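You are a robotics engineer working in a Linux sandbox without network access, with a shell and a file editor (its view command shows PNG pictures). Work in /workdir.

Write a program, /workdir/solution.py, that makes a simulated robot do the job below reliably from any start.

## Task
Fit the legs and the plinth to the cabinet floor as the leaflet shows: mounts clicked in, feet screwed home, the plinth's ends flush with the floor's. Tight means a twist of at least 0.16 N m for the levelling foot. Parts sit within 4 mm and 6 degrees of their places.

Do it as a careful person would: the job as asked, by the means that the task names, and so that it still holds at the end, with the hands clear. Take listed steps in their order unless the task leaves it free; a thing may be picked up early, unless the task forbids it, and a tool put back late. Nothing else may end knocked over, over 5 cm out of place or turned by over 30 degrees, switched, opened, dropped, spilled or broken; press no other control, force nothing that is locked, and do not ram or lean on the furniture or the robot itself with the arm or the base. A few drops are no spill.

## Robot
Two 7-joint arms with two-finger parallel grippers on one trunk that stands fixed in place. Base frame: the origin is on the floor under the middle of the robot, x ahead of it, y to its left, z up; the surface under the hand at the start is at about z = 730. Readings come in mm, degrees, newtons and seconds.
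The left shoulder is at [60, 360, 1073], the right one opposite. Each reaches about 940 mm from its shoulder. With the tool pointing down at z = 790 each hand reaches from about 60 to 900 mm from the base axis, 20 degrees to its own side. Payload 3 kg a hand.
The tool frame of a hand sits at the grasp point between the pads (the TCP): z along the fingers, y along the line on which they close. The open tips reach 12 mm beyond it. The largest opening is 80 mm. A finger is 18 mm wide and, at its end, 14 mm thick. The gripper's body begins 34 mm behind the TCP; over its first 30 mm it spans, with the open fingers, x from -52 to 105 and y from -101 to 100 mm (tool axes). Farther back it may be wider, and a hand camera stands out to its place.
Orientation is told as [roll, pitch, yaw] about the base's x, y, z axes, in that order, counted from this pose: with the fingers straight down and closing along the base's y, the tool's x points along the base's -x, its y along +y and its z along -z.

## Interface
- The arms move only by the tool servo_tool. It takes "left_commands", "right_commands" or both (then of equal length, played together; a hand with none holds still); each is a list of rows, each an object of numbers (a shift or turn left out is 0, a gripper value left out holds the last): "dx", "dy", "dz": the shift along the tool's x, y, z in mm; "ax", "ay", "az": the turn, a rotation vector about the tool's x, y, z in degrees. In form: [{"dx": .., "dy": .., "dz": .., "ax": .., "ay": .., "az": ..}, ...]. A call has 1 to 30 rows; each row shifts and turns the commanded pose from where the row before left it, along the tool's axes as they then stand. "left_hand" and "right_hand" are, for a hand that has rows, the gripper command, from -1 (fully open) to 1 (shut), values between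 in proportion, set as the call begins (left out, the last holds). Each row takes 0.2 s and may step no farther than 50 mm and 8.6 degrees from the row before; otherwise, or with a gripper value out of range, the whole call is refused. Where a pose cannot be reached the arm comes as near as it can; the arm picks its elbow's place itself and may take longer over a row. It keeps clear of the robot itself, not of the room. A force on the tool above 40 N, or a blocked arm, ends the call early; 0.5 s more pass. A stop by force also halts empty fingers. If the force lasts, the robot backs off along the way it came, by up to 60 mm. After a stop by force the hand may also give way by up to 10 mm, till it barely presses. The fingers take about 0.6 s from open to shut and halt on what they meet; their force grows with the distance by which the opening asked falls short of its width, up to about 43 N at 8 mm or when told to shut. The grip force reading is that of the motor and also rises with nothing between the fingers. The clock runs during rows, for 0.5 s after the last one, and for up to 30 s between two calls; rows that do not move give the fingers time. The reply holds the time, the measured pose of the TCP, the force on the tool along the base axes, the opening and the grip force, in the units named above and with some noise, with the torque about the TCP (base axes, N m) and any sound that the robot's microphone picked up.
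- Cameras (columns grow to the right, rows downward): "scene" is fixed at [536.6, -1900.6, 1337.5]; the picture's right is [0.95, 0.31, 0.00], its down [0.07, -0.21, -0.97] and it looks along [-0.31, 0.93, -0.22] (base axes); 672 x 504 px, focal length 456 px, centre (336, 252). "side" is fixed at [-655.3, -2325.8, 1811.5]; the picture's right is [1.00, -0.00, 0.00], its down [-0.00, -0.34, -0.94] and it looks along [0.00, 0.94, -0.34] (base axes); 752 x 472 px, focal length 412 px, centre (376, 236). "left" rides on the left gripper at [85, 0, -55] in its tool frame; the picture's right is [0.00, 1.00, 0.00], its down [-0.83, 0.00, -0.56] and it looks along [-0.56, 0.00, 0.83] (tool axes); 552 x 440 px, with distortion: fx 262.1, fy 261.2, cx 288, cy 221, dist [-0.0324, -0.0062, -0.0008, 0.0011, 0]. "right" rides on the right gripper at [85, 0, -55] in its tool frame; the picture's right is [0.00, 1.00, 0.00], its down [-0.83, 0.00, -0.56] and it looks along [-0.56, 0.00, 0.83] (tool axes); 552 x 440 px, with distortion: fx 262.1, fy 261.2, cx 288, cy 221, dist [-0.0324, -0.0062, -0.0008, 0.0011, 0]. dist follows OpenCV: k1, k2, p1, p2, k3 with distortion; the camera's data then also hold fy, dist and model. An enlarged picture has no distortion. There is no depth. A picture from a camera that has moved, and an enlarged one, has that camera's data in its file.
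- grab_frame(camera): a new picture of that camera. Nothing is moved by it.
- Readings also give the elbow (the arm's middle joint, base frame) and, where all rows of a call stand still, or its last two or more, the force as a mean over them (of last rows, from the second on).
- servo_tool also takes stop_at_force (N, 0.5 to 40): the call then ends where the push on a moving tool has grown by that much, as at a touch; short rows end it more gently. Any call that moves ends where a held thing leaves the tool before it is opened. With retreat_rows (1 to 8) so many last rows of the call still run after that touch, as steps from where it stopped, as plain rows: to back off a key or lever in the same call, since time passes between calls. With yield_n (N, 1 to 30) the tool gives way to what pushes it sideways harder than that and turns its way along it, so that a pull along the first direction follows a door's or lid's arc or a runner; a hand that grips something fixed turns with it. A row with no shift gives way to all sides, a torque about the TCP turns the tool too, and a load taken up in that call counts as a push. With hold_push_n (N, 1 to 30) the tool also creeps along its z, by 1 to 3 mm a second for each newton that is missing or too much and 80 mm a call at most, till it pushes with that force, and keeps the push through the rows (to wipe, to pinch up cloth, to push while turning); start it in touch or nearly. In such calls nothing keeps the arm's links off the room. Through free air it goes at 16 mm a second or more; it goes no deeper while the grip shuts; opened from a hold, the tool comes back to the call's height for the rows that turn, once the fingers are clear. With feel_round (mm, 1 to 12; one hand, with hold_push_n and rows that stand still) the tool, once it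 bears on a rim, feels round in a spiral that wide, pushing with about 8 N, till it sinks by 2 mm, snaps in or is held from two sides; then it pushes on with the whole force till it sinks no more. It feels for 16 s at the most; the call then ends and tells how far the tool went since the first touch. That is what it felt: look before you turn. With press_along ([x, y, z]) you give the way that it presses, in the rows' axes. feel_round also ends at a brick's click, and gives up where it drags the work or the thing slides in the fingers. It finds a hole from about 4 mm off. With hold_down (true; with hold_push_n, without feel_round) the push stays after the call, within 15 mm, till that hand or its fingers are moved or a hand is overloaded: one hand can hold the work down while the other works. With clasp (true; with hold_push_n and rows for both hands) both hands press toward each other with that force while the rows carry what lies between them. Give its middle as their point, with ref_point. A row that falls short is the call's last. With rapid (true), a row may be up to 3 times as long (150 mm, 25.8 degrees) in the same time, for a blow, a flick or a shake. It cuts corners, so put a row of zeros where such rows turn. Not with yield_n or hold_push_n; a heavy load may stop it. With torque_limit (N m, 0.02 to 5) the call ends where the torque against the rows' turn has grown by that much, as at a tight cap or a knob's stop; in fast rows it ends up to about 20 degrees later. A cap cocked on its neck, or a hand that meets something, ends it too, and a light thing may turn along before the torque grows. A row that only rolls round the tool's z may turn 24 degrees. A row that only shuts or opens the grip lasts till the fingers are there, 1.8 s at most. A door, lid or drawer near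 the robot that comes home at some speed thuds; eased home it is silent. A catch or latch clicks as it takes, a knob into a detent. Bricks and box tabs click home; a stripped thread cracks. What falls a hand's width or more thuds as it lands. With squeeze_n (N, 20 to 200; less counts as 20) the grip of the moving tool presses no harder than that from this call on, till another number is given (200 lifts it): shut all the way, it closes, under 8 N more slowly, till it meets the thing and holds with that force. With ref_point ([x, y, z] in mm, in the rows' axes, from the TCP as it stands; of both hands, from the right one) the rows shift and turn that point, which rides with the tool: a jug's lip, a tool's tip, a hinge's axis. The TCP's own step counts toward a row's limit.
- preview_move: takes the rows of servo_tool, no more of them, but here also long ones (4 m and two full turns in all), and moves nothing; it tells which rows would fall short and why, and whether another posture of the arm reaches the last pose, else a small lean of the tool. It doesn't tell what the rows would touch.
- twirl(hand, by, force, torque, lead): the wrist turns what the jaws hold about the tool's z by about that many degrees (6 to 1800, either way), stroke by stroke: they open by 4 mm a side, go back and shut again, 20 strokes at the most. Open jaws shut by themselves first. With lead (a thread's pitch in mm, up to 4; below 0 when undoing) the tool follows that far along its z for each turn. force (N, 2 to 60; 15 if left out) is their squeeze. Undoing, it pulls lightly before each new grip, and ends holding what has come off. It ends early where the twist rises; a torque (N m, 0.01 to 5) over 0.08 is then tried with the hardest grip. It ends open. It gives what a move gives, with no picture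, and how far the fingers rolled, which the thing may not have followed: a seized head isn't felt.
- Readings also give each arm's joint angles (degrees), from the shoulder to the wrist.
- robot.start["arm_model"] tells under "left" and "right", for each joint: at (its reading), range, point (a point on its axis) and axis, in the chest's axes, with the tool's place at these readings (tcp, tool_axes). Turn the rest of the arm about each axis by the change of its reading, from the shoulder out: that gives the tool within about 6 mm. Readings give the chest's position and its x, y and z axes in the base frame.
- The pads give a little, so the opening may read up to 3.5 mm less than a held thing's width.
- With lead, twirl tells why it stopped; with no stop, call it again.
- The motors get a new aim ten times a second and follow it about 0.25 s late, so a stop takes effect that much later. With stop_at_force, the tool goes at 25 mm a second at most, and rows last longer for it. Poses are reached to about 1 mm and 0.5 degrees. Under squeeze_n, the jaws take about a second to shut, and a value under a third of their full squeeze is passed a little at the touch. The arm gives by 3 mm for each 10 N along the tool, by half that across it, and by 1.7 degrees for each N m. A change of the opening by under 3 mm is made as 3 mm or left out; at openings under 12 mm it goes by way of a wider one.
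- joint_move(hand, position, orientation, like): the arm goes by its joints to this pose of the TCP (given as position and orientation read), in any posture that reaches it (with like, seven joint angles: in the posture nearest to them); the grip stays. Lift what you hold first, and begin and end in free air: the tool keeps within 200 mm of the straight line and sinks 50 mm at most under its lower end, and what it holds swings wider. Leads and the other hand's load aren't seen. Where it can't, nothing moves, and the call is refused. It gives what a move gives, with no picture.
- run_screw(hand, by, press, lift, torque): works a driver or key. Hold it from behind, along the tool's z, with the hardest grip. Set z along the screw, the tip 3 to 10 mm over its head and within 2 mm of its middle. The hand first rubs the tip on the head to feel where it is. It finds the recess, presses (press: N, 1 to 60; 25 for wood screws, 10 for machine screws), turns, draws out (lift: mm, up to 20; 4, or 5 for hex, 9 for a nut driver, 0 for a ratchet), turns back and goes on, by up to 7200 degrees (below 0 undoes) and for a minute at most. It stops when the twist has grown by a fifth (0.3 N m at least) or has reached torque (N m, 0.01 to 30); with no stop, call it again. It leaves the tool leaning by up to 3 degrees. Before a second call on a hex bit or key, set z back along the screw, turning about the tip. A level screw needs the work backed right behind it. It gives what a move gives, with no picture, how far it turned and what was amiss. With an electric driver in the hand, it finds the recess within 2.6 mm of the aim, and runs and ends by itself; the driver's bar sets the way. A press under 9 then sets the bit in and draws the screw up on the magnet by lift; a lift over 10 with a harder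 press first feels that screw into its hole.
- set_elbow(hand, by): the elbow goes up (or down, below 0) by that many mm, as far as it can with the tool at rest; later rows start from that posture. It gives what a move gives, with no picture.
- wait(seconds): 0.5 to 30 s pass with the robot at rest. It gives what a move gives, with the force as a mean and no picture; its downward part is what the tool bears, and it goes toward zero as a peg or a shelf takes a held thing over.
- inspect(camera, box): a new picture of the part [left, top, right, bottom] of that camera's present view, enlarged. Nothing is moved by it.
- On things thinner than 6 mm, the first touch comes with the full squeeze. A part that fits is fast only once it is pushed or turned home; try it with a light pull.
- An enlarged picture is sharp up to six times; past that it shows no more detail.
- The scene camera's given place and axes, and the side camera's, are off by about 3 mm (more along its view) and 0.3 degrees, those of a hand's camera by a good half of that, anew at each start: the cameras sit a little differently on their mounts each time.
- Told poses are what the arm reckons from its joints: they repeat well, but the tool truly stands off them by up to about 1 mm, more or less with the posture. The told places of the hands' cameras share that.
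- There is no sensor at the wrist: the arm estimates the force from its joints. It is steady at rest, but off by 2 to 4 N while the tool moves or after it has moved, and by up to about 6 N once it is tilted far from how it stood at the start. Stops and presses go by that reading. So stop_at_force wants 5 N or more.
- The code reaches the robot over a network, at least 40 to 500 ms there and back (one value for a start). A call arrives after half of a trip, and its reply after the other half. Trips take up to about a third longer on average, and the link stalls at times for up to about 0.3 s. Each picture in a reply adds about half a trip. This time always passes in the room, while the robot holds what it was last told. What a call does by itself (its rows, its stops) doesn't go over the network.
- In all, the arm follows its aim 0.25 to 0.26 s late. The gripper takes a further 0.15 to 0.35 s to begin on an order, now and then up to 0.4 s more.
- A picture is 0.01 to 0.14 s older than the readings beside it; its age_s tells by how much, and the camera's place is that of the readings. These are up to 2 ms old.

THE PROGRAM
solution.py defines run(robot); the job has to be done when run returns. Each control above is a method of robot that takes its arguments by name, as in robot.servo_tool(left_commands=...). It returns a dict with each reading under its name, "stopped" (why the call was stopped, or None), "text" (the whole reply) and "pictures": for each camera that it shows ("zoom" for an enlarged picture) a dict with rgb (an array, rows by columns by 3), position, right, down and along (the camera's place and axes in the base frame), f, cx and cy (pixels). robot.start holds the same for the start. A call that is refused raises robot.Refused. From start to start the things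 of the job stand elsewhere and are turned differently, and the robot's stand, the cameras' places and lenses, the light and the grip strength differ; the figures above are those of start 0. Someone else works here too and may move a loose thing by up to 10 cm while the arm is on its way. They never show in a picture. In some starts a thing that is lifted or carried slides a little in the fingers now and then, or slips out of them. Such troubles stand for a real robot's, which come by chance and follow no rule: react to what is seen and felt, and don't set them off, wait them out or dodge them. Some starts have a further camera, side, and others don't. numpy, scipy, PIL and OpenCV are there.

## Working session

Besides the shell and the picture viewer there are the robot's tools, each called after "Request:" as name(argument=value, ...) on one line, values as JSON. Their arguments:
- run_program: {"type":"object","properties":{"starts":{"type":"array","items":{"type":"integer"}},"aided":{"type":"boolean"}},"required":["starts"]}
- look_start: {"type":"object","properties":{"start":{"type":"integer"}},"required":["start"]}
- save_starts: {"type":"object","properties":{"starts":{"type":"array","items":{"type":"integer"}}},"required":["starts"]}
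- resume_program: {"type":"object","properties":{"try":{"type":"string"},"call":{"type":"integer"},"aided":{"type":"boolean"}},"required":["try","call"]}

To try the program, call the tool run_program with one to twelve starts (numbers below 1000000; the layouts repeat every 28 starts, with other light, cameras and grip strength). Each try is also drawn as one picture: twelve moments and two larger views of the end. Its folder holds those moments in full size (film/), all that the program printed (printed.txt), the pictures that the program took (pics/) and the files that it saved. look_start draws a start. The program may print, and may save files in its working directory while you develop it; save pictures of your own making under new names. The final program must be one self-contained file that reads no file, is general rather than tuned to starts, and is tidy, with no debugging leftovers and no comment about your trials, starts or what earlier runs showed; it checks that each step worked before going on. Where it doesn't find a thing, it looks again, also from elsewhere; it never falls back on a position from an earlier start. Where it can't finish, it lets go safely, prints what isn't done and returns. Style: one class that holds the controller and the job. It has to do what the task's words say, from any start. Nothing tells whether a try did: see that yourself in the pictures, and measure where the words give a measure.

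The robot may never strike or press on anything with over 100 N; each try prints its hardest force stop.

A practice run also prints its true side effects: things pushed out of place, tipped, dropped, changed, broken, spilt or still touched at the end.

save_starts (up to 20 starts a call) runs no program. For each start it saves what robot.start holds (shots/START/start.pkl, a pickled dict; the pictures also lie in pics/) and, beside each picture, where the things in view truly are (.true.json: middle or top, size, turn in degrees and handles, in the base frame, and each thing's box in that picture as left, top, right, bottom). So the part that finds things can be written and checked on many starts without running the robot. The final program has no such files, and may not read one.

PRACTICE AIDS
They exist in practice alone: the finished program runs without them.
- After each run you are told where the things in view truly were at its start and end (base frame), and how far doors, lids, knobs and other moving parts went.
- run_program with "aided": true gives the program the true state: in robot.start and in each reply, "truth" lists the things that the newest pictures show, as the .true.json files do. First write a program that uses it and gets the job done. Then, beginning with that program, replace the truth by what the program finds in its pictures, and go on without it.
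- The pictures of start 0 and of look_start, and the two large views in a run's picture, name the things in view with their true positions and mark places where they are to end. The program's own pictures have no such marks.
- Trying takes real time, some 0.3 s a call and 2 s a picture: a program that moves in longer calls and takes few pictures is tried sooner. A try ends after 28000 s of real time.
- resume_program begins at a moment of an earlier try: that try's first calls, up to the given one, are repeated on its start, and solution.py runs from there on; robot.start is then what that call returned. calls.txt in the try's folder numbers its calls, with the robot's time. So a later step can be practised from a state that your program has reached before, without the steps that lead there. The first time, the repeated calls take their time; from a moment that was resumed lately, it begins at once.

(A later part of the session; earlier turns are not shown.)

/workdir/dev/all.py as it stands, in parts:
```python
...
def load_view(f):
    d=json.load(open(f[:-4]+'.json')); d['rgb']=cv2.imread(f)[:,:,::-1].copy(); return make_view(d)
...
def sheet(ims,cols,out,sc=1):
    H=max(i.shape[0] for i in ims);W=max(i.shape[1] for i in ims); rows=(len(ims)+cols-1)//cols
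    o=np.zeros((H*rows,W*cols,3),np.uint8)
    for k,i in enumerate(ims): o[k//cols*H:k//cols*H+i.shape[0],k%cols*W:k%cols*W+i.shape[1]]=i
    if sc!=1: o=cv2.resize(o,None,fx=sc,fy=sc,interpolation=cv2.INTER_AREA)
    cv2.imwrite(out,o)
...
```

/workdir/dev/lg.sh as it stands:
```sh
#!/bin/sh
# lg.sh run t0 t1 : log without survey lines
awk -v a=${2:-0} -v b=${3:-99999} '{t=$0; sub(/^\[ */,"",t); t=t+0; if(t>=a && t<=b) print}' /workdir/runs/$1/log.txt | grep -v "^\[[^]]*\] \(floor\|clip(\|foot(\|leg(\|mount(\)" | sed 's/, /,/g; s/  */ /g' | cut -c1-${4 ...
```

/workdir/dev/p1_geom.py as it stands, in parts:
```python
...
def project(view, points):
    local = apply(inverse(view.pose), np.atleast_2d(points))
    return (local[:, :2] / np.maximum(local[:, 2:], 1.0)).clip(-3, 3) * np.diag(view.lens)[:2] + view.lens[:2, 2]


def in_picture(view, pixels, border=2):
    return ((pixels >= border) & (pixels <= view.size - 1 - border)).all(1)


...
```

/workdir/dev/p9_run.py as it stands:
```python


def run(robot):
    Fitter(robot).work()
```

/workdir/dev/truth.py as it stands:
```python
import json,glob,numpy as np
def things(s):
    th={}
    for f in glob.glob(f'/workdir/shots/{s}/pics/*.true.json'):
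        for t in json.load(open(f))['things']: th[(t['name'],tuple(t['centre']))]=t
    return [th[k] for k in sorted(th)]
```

Request:
resume_program(try="032_start15", call=167, aided=true)

```text
start 15: the program ran to its end; ended at 358 s after 26 calls; force stops 0; side effects: none; picture: runs/033_start15/film.png
truly, at the start (base frame, mm): cabinet leg middle [848.0, -23.0, 769.0], turned 100.0 degrees; cabinet leg middle [861.0, -323.0, 769.0], turned 137.0 degrees; cabinet leg middle [838.0, -251.0, 769.0], turned -143.0 degrees; cabinet leg middle [775.0, -134.0, 769.0], turned 83.0 degrees; plinth clip middle [496.0, 449.0, 747.0], turned 32.0 degrees; plinth clip middle [439.0, 134.0, 747.0], turned 76.0 degrees; plinth board middle [767.0, 58.0, 778.0], turned -101.0 degrees; leg mount middle [402.0, 285.0, 747.0], turned 83.0 degrees; levelling foot middle [410.0, -137.0, 744.0], turned -63.0 degrees; leg mount middle [570.0, 248.0, 749.0], turned 99.0 degrees; levelling foot middle [571.0, -352.0, 744.0], turned 52.0 degrees; leg mount middle [716.0, 475.0, 747.0], turned -3.0 degrees; levelling foot middle [581.0, -185.0, 751.0], turned -90.0 degrees; leg mount middle [622.0, 477.0, 747.0], turned -127.0 degrees; levelling foot middle [388.0, -41.0, 744.0], turned -1.0 degrees; mount board middle [661.0, 335.0, 739.0], turned -90.0 degrees
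truly, at the end (base frame, mm): cabinet leg middle [848.0, -23.0, 769.0], turned 100.0 degrees; cabinet leg middle [861.0, -323.0, 769.0], turned 137.0 degrees; cabinet leg middle [838.0, -251.0, 769.0], turned -143.0 degrees; cabinet leg middle [775.0, -134.0, 769.0], turned 83.0 degrees; plinth clip middle [537.0, -62.0, 797.0], turned -90.0 degrees; plinth clip middle [439.0, 134.0, 747.0], turned 76.0 degrees; plinth board middle [767.0, 58.0, 778.0], turned -101.0 degrees; leg mount middle [641.0, -62.0, 763.0], turned -90.0 degrees; levelling foot middle [410.0, -137.0, 744.0], turned -63.0 degrees; leg mount middle [546.0, 162.0, 763.0], turned 90.0 degrees; levelling foot middle [571.0, -352.0, 744.0], turned 52.0 degrees; leg mount middle [546.0, -62.0, 763.0], turned -90.0 degrees; levelling foot middle [581.0, -185.0, 751.0], turned -90.0 degrees; leg mount middle [641.0, 162.0, 763.0], turned -90.0 degrees; levelling foot middle [388.0, -41.0, 744.0], turned -1.0 degrees; cabinet floor middle [586.0, 50.0, 747.0], turned -90.0 degrees
gripped [ 0.48  0.3  15.03] [ 0.1  0.  -0. ] [-0.3 -0.2  0.9] 
bear [ 0.08  0.5  14.93] [-0.  -0.1 -0. ] [ 0.2  0.4 16.1] 
x [-0.42  0.2  14.83] [-0.  -0.2  0.1] [ 7.1 -0.6 13.9] 
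x [ 0.68  0.   14.83] [-0.   0.1 -0.1] [-5.7  1.4 17.7] 
x [ 0.58  0.1  14.83] [-0.1 -0.1 -0. ] [ 2.2  0.2 16.4] 
y [ 0.58 -0.1  14.83] [-0.1 -0.1 -0. ] [-1.   5.1 17.7] 
y [-0.22  0.6  14.93] [-0.3 -0.2 -0. ] [ 3.4 -6.1 14.4] 
y [-0.12  0.3  14.83] [-0.2 -0.1 -0.1] [-1.9  2.3 17. ] 
rz [-0.02  0.3  14.63] [-0.2 -0.1 -2.4] [-2.8  1.7 16.2] 
rz [ 0.08  0.5  14.53] [-0.2  0.2  2.5] [-2.8  3.2 15.6] 
rz [ 0.18  0.   14.53] [-0.2  0.2  0.2] [-0.7  1.5 15.4] 
rx [ 0.28  0.5  14.83] [-2.4  0.1  0.2] [-1.1  3.1 16.1] 
rx [ 0.18 -0.6  15.13] [ 2.3  0.3 -0.1] [-0.4  2.3 17.7] 
rx [ 0.28  0.3  14.53] [-0.1  0.  -0. ] [-1.8  0.1 14.7] 
ry [-0.42  0.   15.73] [-0.5 -3.8 -0.2] [ 0.   2.  15.9] 
ry [ 0.78  0.2  13.63] [-0.   3.6 -0.2] [ 2.  -0.8 13. ] 
ry [ 0.08  0.3  14.23] [-0.4  0.2 -0.2] [-0.6  0.7 13.7] 
press [ 0.08  0.   14.13] [-0.4  0.1 -0.3] [-6.   6.3 30.6]
```

```bash
cd /workdir && dev/lg.sh 032_start2 409 535 150 | head -24; grep -h "^\[[^]]*\] \(clip(\|foot(\|leg(\|mount(\)" runs/032_start2/log.txt | cut -c1-100 | sed -n 3,8p; cat > /tmp/t3.py <<'P'
exec(open('/workdir/dev/all.py').read())
fs=sorted(f for f in glob.glob('/workdir/runs/032_start2/pics/*.png') if ('left' in f or 'right' in f))[-8:]
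ims=[]
for f in fs:
    v=load_view(f); p=project(v,[481,323,754])[0]
    if not in_picture(v,p[None],30)[0]: continue
    im=cv2.resize(v.rgb[:,:,::-1],None,fx=4,fy=4,interpolation=cv2.INTER_CUBIC)
    x,y=np.int32(p*4); ims.append(im[max(y-160,0):y+160,max(x-160,0):x+160])
sheet(ims,5,'/tmp/m.png')
P
python3 /tmp/t3.py
```

```text
[ 409s] f031 fitted clip 0.86 d[-0.4,-0.3,0.2] r[0.1,0.1,-0.1]
[ 409s] pick clip [445.0,406.0,749.0] lean 0 left yaw -80 tilt 0 z 746.7 cost 2.3 real 471
[ 416s] f032 examine clip 0.91 d[0.1,1.1,0.1] r[0.2,0.1,-0.9]
[ 430s] servo_tool left [507.4,286.5,950.5] F[-0.8,0.9,0.5] gap 0.0 thud stopped in row 10 (left hand): the held thing left the tool; the commanded po
[ 430s] Setback: the hand met something: stopped in row 10 (left hand): the held thing left the tool; the commanded pose is now the measured one.
[ 475s] Setback: no clip was seen.
[ 532s] Setback: no part that is needed can be gripped.
[  475s] foot(378,62,745;0.43) foot(840,1,745;0.41) foot(420,-40,746;0.39) foot(395,-256,745;0.32) l
[  532s] clip(660,-83,749,l88;0.14) foot(378,62,745;0.43) foot(840,1,745;0.41) foot(420,-40,746;0.39
[  589s] foot(378,62,745;0.43) foot(420,-40,746;0.39) foot(840,1,745;0.41) foot(395,-256,745;0.32) l
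[  646s] foot(378,62,745;0.43) foot(840,1,745;0.41) foot(420,-40,746;0.39) foot(395,-256,745;0.32) l
[  702s] clip(661,-83,749,l88;0.15) foot(378,62,745;0.43) foot(840,1,745;0.41) foot(420,-40,746;0.39
[  759s] foot(378,62,745;0.43) foot(420,-40,746;0.39) foot(840,1,745;0.41) foot(395,-256,745;0.32) l
```

View /tmp/m.png

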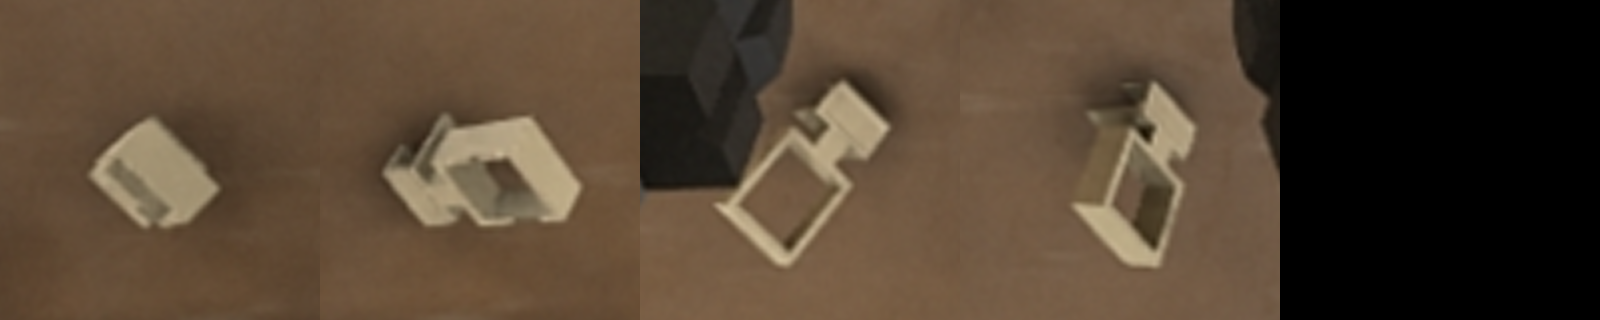

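```bash
cd /workdir; dev/lg.sh 032_start9 320 700 120 | grep "examine\|pick\|Setback" | head -16; for s in 1 5 21 25; do grep -B3 "isn't where" runs/032_start$s/log.txt | grep "pick\|examine" | sed 's/, /,/g' | cut -c1-100 | head -15 | awk -v s=$s '{print s,$0}'; done | grep -v "examine " 
```

```text
[ 320s] Setback: the clip and its seat weren't seen from the side.
[ 377s] pick clip [418.0,2.0,748.0] lean 0 left yaw -118 tilt 0 z 746.7 cost 2.7 real 458
[ 394s] f035 examine clip 0.35 d[-0.5,-0.0,0.1] r[-0.3,0.3,3.0]
[ 394s] f036 examine-all clip 0.45 d[-1.0,2.5,-4.4] r[-82.3,-152.0,-32.5]
[ 394s] Setback: a clip isn't where it was.
[ 435s] pick clip [283.0,-99.0,747.0] lean 0 left yaw -0 tilt 0 z 745.4 cost 3.0 real 511
[ 451s] f037 examine clip 0.88 d[-0.7,0.0,-2.0] r[-0.1,0.1,0.3]
[ 539s] pick clip [418.0,3.0,748.0] lean 0 left yaw -119 tilt 0 z 746.6 cost 3.9 real 630
[ 545s] f056 examine clip 0.35 d[-1.0,1.4,1.8] r[-0.0,0.2,1.9]
[ 545s] f057 examine-all clip 0.42 d[-1.8,0.5,-7.8] r[-83.0,-152.3,-28.6]
[ 545s] Setback: a clip isn't where it was.
[ 585s] Setback: no part that is needed can be gripped.
[ 630s] Setback: no clip was seen.
[ 675s] Setback: no part that is needed can be gripped.
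1 [  184s] pick mount [662.0,358.0,748.0] lean 0 left yaw -60 tilt 0 z 758.9 cost 0.3 real 250
1 [  188s]   f015 examine-all mount 0.04 d[0.2,-1.6,4.0] r[101.3,61.3,0.9]
1 [  382s] pick clip [498.0,206.0,748.0] lean 0 right yaw 159 tilt 0 z 746.2 cost 2.2 real 434
1 [  389s]   f030 examine-all clip 0.43 d[1.6,0.2,-9.0] r[161.9,-68.7,33.5]
1 [  437s] pick clip [485.0,111.0,748.0] lean 0 right yaw -177 tilt 0 z 745.9 cost 2.7 real 488
1 [  456s]   f032 examine-all clip 0.44 d[1.5,1.9,-8.3] r[-174.3,-8.0,-34.6]
1 [  663s] pick leg [777.0,-477.0,770.0] lean 0 right yaw -30 tilt 0 z 797.2 cost 0.0 real 709
1 [  670s]   f055 examine-all leg 0.37 d[-2.3,-2.2,0.5] r[159.0,83.3,-3.8]
1 [  713s] pick leg [777.0,-478.0,769.0] lean 0 right yaw 10 tilt 0 z 796.7 cost 0.3 real 748
1 [  728s]   f057 examine-all leg 0.43 d[-1.5,-1.9,2.3] r[-157.1,-87.6,0.4]
5 [  170s] pick mount [591.0,644.0,748.0] lean 180 left yaw -91 tilt 38 z 753.1 cost 10.5 real 255
5 [  179s]   f012 examine-all mount 0.51 d[0.8,0.3,4.8] r[-60.5,-3.5,-1.9]
5 [ 1378s]   f121 examine-all foot 0.36 d[0.5,-1.6,2.3] r[38.2,-25.1,-50.1]
21 [  325s] pick clip [518.0,302.0,748.0] lean 0 left yaw -109 tilt 0 z 745.9 cost 2.7 real 428
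21 [  334s]   f035 examine-all clip 0.48 d[0.9,0.8,1.0] r[3.6,1.7,3.4]
21 [ 1497s] pick foot [386.0,-101.0,748.0] lean 39 right yaw 10 tilt 39 z 753.1 cost 1.6 real 1621
21 [ 1508s]   f154 examine-all foot 0.21 d[1.2,0.2,6.2] r[21.7,49.7,-60.5]
25 [  372s]   f026 examine-all mount 0.29 d[1.7,-0.9,-4.9] r[-60.0,-104.2,-1.7]
25 [  487s] pick clip [374.0,118.0,748.0] lean 0 right yaw -162 tilt 0 z 745.9 cost 2.4 real 540
25 [  497s]   f033 examine-all clip 0.49 d[-1.8,0.7,-1.6] r[-1.6,-3.4,2.1]
25 [  712s] pick clip [594.0,274.0,748.0] lean 0 left yaw -41 tilt 7 z 746.0 cost 3.4 real 766
25 [  726s]   f052 examine-all clip 0.15 d[0.0,1.6,1.9] r[89.1,-35.0,30.4]
25 [  878s] pick clip [402.0,-121.0,762.0] lean 90 right yaw 89 tilt 37 z 756.9 cost 5.1 real 888
25 [  893s]   f057 examine-all clip 0.54 d[0.6,-0.4,-1.1] r[-1.1,-177.8,-14.5]
25 [  946s] pick clip [403.0,-122.0,763.0] lean 89 left yaw -91 tilt 22 z 761.2 cost 5.7 real 946
25 [  962s]   f059 examine-all clip 0.29 d[-0.8,-4.8,-1.9] r[-126.7,127.5,-0.6]
25 [ 1504s] pick foot [323.0,-18.0,747.0] lean 40 right yaw 107 tilt 32 z 755.0 cost 1.2 real 1339
```

```bash
cd /workdir && cat dev/build.sh && wc -l dev/p*.py && cat dev/p1_geom.py dev/p2_models.py
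```

```text
#!/bin/sh
# build.sh            : debug build      build.sh final : clean build      build.sh file.py : experiment instead of p9
cd /workdir
if [ "$1" = final ]; then cat dev/p[0-9]_*.py | grep -v '#DBG' > solution.py
elif [ -n "$1" ]; then cat dev/p[0-8]_*.py dev/x_dbg.py "$1" > solution.py
else cat dev/p[0-8]_*.py dev/x_dbg.py dev/p9_run.py > solution.py; fi
python3 -m py_compile solution.py && rm -rf __pycache__
  258 dev/p1_geom.py
   92 dev/p2_models.py
  183 dev/p3_find.py
  109 dev/p4_plan.py
  759 dev/p5_ctrl.py
  112 dev/p6_plinth.py
   49 dev/p7_work.py
    4 dev/p9_run.py
 1566 total
"""Fits leg mounts, plinth clips, legs, levelling feet and the plinth to a cabinet floor.

Lengths are in mm and poses are 4x4 matrices in the robot's base frame.
"""
from functools import lru_cache
from itertools import islice, product
from types import SimpleNamespace as Record

import cv2
import numpy as np
from scipy import ndimage
from scipy.spatial.transform import Rotation

X, Y, Z = np.eye(3)


# ---------------------------------------------------------------- poses

def turn(axis, degrees):
    return cv2.Rodrigues(np.radians(degrees) * np.asarray(axis, float))[0]


def pose(rotation=np.eye(3), position=(0, 0, 0)):
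    out = np.eye(4)
    out[:3, :3], out[:3, 3] = rotation, position
    return out


def inverse(frame):
    return pose(frame[:3, :3].T, -frame[:3, :3].T @ frame[:3, 3])


def apply(frame, points):
    return np.asarray(points, float) @ frame[:3, :3].T + frame[:3, 3]


def shifted(frame, by):
    return pose(frame[:3, :3], frame[:3, 3] + by)


def unit(vector):
    return vector / np.maximum(np.linalg.norm(vector, axis=-1, keepdims=True), 1e-9)


def turn_between(first, second):
    """Rotation vector (degrees, base axes) from one pose's orientation to another's."""
    return Rotation.from_matrix(second[:3, :3] @ first[:3, :3].T).as_rotvec(degrees=True)


def distance(first, second):
    return float(np.linalg.norm(first[:3, 3] - second[:3, 3]))


def angle(first, second):
    return float(np.degrees(np.arccos(np.clip(((first[:3, :3] * second[:3, :3]).sum() - 1) / 2, -1, 1))))


def lean(frame):
    """Degrees between a pose's z axis and straight up."""
    return float(np.degrees(np.arccos(np.clip(frame[2, 2], -1, 1))))


def heading(vector):
    return float(np.degrees(np.arctan2(vector[1], vector[0])))


def wrapped(degrees, period=360):
    return (degrees + period / 2) % period - period / 2


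# ---------------------------------------------------------------- shapes

def circle(radius, x=0.0, y=0.0, sides=32):
    angles = np.arange(sides) * 2 * np.pi / sides
    return np.c_[x + radius * np.cos(angles), y + radius * np.sin(angles)]


def rectangle(x0, x1, y0, y1):
    return np.array([[x0, y0], [x1, y0], [x1, y1], [x0, y1]], float)


def square(side):
    return rectangle(-side / 2, side / 2, -side / 2, side / 2)


def rounded_square(side, radius):
    angles = np.radians(np.linspace(0, 90, 5))
    corner = side / 2 - radius + radius * np.c_[np.cos(angles), np.sin(angles)]
    return np.vstack([corner @ turn(Z, 90 * k)[:2, :2].T for k in range(4)])


def prism(outline, bottom, top, holes=(), soft=False):
    """An upright convex prism with holes in its top. Soft edges only count as outlines."""
    along = unit(np.roll(outline, -1, 0) - outline)
    walls = np.c_[along[:, 1], -along[:, 0], np.zeros(len(outline))]
    lower, upper = (np.c_[outline, np.full(len(outline), z)] for z in (bottom, top))
    edges = []
    for i in range(len(outline)):
        j = (i + 1) % len(outline)
        edges.append((upper[i], upper[j], Z, walls[i], soft))
        edges.append((lower[i], lower[j], -Z, walls[i], True))
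        edges.append((lower[j], upper[j], walls[i], walls[j], soft or len(outline) > 4))
    for hole in holes:
        rim = np.c_[hole, np.full(len(hole), top)]
        for a, b in zip(rim, np.roll(rim, -1, 0)):
            edges.append((a, b, Z, np.cross(Z, unit(b - a)), soft))
    offsets = np.r_[(walls * lower).sum(1), top, -bottom]
    return Record(corners=np.vstack([lower, upper]), normals=np.vstack([walls, Z, -Z]), offsets=offsets, edges=edges)


def rod(radius, x, bottom, top):
    """An upright cylinder of which only the sides count as edges."""
    solid = prism(circle(radius, x, sides=16), bottom, top)
    solid.edges = solid.edges[2::3]
    return solid


def shape(*solids, spacing=2.0):
    """Solids joined to one body, with points along its edges for matching and over its skin for clearance."""
    rows, skin = [], []
    for solid in solids:
        for a, b, face, other, outline_only in solid.edges:
            count = max(1, int(np.linalg.norm(b - a) / spacing + 0.37))
            for share in (np.arange(count) + 0.5) / count:
                rows.append(np.r_[a + share * (b - a), unit(b - a), face, other, outline_only])
        skin.append(solid.corners)
    rows = np.array(rows)
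    skin = np.vstack(skin + [rows[:, :3]])
    skin = skin[np.unique(np.round(skin / 4), axis=0, return_index=True)[1]]
    corners = np.vstack([solid.corners for solid in solids])
    return Record(solids=solids, points=rows[:, :3], tangents=rows[:, 3:6], faces=rows[:, 6:9], others=rows[:, 9:12],
                  outline_only=rows[:, 12] > 0, skin=skin, corners=corners,
                  middle=(corners.min(0) + corners.max(0)) / 2)


def hidden(solids, points, eye, grow=-0.1):
    """Which points lie behind or inside the solids, seen from the eye."""
    out = np.zeros(len(points), bool)
    for solid in solids:
        outside = points @ solid.normals.T - (solid.offsets + grow)
        rate = (eye - points) @ solid.normals.T
        crossing = -outside / np.where(np.abs(rate) < 1e-9, 1e-9, rate)
        enters = np.where(rate < -1e-9, crossing, 0).max(1).clip(0)
        leaves = np.where(rate < -1e-9, 1, crossing).min(1).clip(None, 1)
        out |= enters < leaves
    return out


# ---------------------------------------------------------------- pictures

def make_view(picture):
    """A picture without distortion, its camera's pose (x right, y down, z along) and what stands in front of it."""
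    axes = Rotation.from_matrix(np.c_[picture["right"], picture["down"], picture["along"]]).as_matrix()
    lens = np.array([[picture["f"], 0, picture["cx"] - 0.5], [0, picture.get("fy", picture["f"]), picture["cy"] - 0.5], Z])
    rgb = np.asarray(picture["rgb"])
    size = rgb.shape[1::-1]
    if np.any(picture.get("dist", 0)):
        maps = cv2.initUndistortRectifyMap(lens, np.array(picture["dist"], float), None, lens, size, cv2.CV_32FC1)
        rgb = cv2.remap(rgb, *maps, cv2.INTER_CUBIC, borderMode=cv2.BORDER_REPLICATE)
    return Record(rgb=rgb, pose=pose(axes, picture["position"]), lens=lens, size=np.array(size), blurred={}, blockers=[])


def project(view, points):
    local = apply(inverse(view.pose), np.atleast_2d(points))
    return (local[:, :2] / np.maximum(local[:, 2:], 1.0)).clip(-3, 3) * np.diag(view.lens)[:2] + view.lens[:2, 2]


def in_picture(view, pixels, border=2):
    return ((pixels >= border) & (pixels <= view.size - 1 - border)).all(1)


def blocked(view, points):
    out = np.zeros(len(points), bool)
    for body, at in view.blockers:
        back = inverse(at)
        out |= hidden(body.solids, apply(back, points), apply(back, view.pose[:3, 3]), grow=0.6)
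    return out


def log_image(view, step=1):
    if step not in view.blurred:
        view.blurred[step] = np.log(cv2.GaussianBlur(view.rgb.astype(np.float32), (0, 0), 0.8 * step) + 14)
    return view.blurred[step]


def sample(image, pixels):
    return cv2.remap(image, pixels.astype(np.float32), None, cv2.INTER_LINEAR, borderMode=cv2.BORDER_REPLICATE)


def match_edges(view, body, at, reach):
    """For the body's visible edge points: how far (mm, across the edge) the picture shows an edge, and how clearly."""
    eye = apply(inverse(at), view.pose[:3, 3])
    facing, other = (((eye - body.points) * normals).sum(1) > 0 for normals in (body.faces, body.others))
    index = np.flatnonzero(np.where(body.outline_only, facing ^ other, facing | other))
    index = index[in_picture(view, project(view, apply(at, body.points[index])), 3)]
    index = index[~hidden(body.solids, body.points[index], eye)]
    index = index[~blocked(view, apply(at, body.points[index]))]
    if len(index) < 3:
        return None
    points, tangents = apply(at, body.points[index]), body.tangents[index] @ at[:3, :3].T
    across = unit(np.cross(points - view.pose[:3, 3], tangents))
    pixels = project(view, points)
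    along = unit(project(view, points + 0.1 * tangents) - pixels)
    normal = along[:, ::-1] * [1, -1]
    scale = ((project(view, points + 0.1 * across) - pixels) * normal).sum(1) / 0.1
    normal, scale = normal * np.sign(scale)[:, None], np.abs(scale).clip(1e-3)
    span = max(reach * np.median(scale), 2.0)
    step = 1 if span < 12 else 2 if span < 26 else 4
    offsets = np.arange(-int(span / step) - 3, int(span / step) + 4) * step
    lines = pixels[:, None] + offsets[None, :, None] * normal[:, None]
    profile = sum(sample(log_image(view, step), lines + k * step * along[:, None]) for k in (-1.5, 0, 1.5)) / 3
    slope = np.linalg.norm(profile[:, 2:] - profile[:, :-2], axis=2) / np.sqrt(3)
    before, here, after = slope[:, :-2], slope[:, 1:-1], slope[:, 2:]
    merit = (here >= before) * (here >= after) * here / (here + 0.12) * np.exp(-(offsets[2:-2] / span) ** 2)
    rows, best = np.arange(len(index)), merit.argmax(1)
    before, here, after = before[rows, best], here[rows, best], after[rows, best]
    peak = offsets[2:-2][best] + step * (0.5 * (after - before) / np.maximum(2 * here - before - after, 1e-6)).clip(-1, 1)
    return Record(index=index, points=points, across=across, miss=peak / scale, grain=1 / np.median(scale),
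                  clarity=here ** 2 / (here ** 2 + 0.045 ** 2) * (merit[rows, best] > 0))


def edge_terms(found, about, reach):
    """Rows, residuals and robust weights of the least squares problem for a small turn about a point and a shift."""
    rows = np.c_[np.cross(found.points - about, found.across) * np.pi / 180, found.across]
    spread = max(reach / 3, 0.6 * found.grain)
    weight = found.clarity / (1 + (found.miss / spread) ** 2) ** 2 / max(spread, 0.3) ** 2
    return rows, found.miss, weight


def fit_pose(views, body, start, slack, reaches=(4, 3, 2, 2, 1.2, 0.8, 0.6), axes=np.eye(3)):
    """Moves a body till its edges lie on the pictures'. Slack: expected error of the start about and along the axes."""
    at, about = start, apply(start, body.middle)
    both = np.kron(np.eye(2), axes)
    prior = both @ np.diag(1 / np.square(slack)) @ both.T
    for reach in reaches:
        centre = apply(at, body.middle)
        matrix, vector = prior.copy(), -prior @ np.r_[turn_between(start, at), centre - about]
        for view in views:
            found = match_edges(view, body, at, reach)
            if found:
                rows, miss, weight = edge_terms(found, centre, reach)
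                matrix += (rows.T * weight) @ rows
                vector += (rows.T * weight) @ miss
        step = np.linalg.solve(matrix, vector)
        rotation = Rotation.from_rotvec(step[:3], degrees=True).as_matrix() @ at[:3, :3]
        at = pose(rotation, centre + step[3:] - rotation @ body.middle)
    return at


def edge_score(views, body, at, within=0.6):
    """The share of the body's visible edges that the pictures confirm."""
    marks = []
    for view in views:
        found = match_edges(view, body, at, 1.5 * within)
        if found:
            marks.append(found.clarity * np.exp(-(found.miss / max(within, found.grain)) ** 2))
    marks = np.concatenate(marks or [[]])
    return float(marks.sum() / max(len(marks), 25))


# ---------------------------------------------------------------- the things and the hand

TABLE = 730.0
FLOOR_TOP = TABLE + 26
SEATS = [(55, -112), (55, 112), (-40, -112), (-40, 112)]
FRONT = (2, 3)
NEEDED = {"mount": 4, "clip": 2, "leg": 4, "foot": 4}
PLATE, LEG_LENGTH, CHANNEL = 3.0, 77.5, 37.2

SHAPES = {
    "mount": shape(prism(rounded_square(51.9, 5.7), 0.1, 2.9, soft=True), prism(square(30.15), 3, 24, [square(22.7)]),
                   *(prism(circle(3.9, x, sides=12), -10.6, 0, soft=True) for x in (-16, 16))),
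    "clip": shape(prism(square(37.4), 0, 18, [square(31)]), prism(rectangle(18, 30, -6, 6), 0, 17.95, soft=True),
                  prism(rectangle(29.2, 31.6, -15.85, 15.85), 0, 33.6, soft=True),
                  prism(rectangle(42.9, 45.4, -15.85, 15.85), 0, 17.6, soft=True),
                  prism(rectangle(31, 43.5, -15.8, 15.8), 0, 3.1, soft=True)),
    "leg": shape(prism(square(21.7), 0, 20.8, soft=True), prism(circle(14.55), 20.8, LEG_LENGTH, [circle(10.28)])),
    "foot": shape(prism(circle(22.9, sides=48), 0, 15.7), prism(circle(8.8, sides=16), -13, 0, soft=True)),
    "floor": shape(prism(rectangle(-90, 90, -150, 150), -8, 0,
                         [circle(4.25, x, y + dy, 24) for x, y in SEATS for dy in (-16, 16)], soft=True), spacing=4),
    "plinth": shape(prism(rectangle(-5, 5, -150, 150), 0, 85), spacing=4),
    "mount board": shape(prism(rectangle(-80, 80, -85, 85), 0, 18), spacing=5),
    "leg board": shape(prism(rectangle(-130, 130, -75, 75), 0, 20), spacing=5),
    "leaflet": shape(prism(rectangle(0, 340, -210, 210), -1, 0, soft=True), spacing=6),
}
JIG = shape(prism(rectangle(-104, 104, -164, 164), -26, -5), spacing=50)
PEGS = shape(rod(3.9, -16, -9.5, -3), rod(3.9, 16, -9.5, -3), spacing=0.4)
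STAND = shape(prism(rectangle(-26, 26, -102, 102), -6, 16), spacing=50)

# The share of a thing's edges that a close picture has to confirm for it to count as seen, and as seen for sure.
SEEN = {"mount": 0.5, "clip": 0.55, "leg": 0.5, "foot": 0.4, "floor": 0.6, "plinth": 0.5}
SURE = {"mount": 0.7, "clip": 0.75, "leg": 0.65, "foot": 0.6, "floor": 0.8, "plinth": 0.7}

# How each thing may lie: its turn from upright, the yaw after which it looks the same, the steps to try and a weight.
RESTS = {
    "mount": [(turn(X, 0), 90, 10, 1), (turn(X, 27), 360, 15, 0.95), (turn(X, 118), 360, 15, 0.85),
              (turn(Y, 118), 360, 15, 0.85), (turn(X, 180), 90, 15, 0.85)],
    "clip": [(turn(X, 0), 360, 10, 1), (turn(X, 90), 360, 15, 0.85), (turn(X, -90), 360, 15, 0.85),
             (turn(Y, 90), 360, 15, 0.85), (turn(Y, -90), 360, 15, 0.85), (turn(Y, -162), 360, 15, 0.85)],
    "leg": [(turn(X, 0), 90, 90, 1), (turn(X, 90), 360, 10, 0.95), (turn(X, 180), 90, 30, 0.85)],
    "foot": [(turn(X, 0), 360, 360, 1), (turn(X, 39), 360, 20, 0.95), (turn(X, 90), 360, 15, 0.85),
             (turn(X, 180), 360, 360, 0.85)],
    "floor": [(turn(X, 0), 360, 2, 1)],
    "plinth": [(turn(X, 0), 180, 1, 1)],
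    "mount board": [(turn(X, 0), 180, 2, 1)],
    "leg board": [(turn(X, 0), 180, 2, 1)],
    "leaflet": [(turn(Z, -25) @ turn(Y, -57), 50, 1, 1)],
}

DOWN = np.diag([-1.0, 1.0, -1.0])
CAMERA = pose(np.c_[Y, [-0.8269, 0, -0.5624], [-0.5624, 0, 0.8269]], [85, 0, -55])
HANDS = ("left", "right")
ROW_KEYS = ("dx", "dy", "dz", "ax", "ay", "az")
SIDE = {"left": 1, "right": -1}
OTHER = {"left": "right", "right": "left"}


def finger_boxes(gap):
    """The fingers in the tool's frame, as rows of x0, x1, y0, y1, z0, z1."""
    half = gap / 2
    boxes = np.array([[-9, 9, half, half + 14, -6, 12], [-10, 10, half + 7, half + 21, -16, -6],
                      [-11, 11, half + 11, half + 27, -34, -16]])
    return np.vstack([boxes, boxes[:, [0, 1, 3, 2, 4, 5]] * [1, 1, -1, -1, 1, 1]])


PALM_BOXES = np.array([[-19, 19, -103, 103, -70, -34], [-28, 28, -103, 103, -150, -70], [-54, -19, -18, 18, -84, -45],
                       [72, 110, -15, 15, -85, -47], [19, 80, -8, 8, -100, -70]], float)


def box_body(boxes):
    return Record(solids=[prism(rectangle(*box[:4]), *box[4:]) for box in boxes])


def tool_pose(position, yaw=0.0, tilt=(0, 0, 0)):
    """The tool pointing down, turned by yaw and then leant by a level rotation vector."""
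    return pose(turn(tilt, 1) @ turn(Z, yaw) @ DOWN, position)


def yaw_and_tilt(tool):
    x, y, z = tool[:3, 2]
    tilt = unit(np.array([y, -x, 0])) * np.degrees(np.arctan2(np.hypot(x, y), -z))
    return heading(turn(tilt, -1) @ -tool[:3, 0]), tilt


def viewpoint(target, away, slope, bearing, facing_back=False):
    """The tool pose whose camera looks at a point from that far, down that slope and along that bearing."""
    pitch = 55.8 - slope if not facing_back else 124.2 - slope
    tool = tool_pose((0, 0, 0), bearing + 180 * facing_back, -pitch * turn(Z, bearing) @ Y)
    camera = tool @ CAMERA
    return shifted(tool, target - away * camera[:3, 2] - camera[:3, 3])
```

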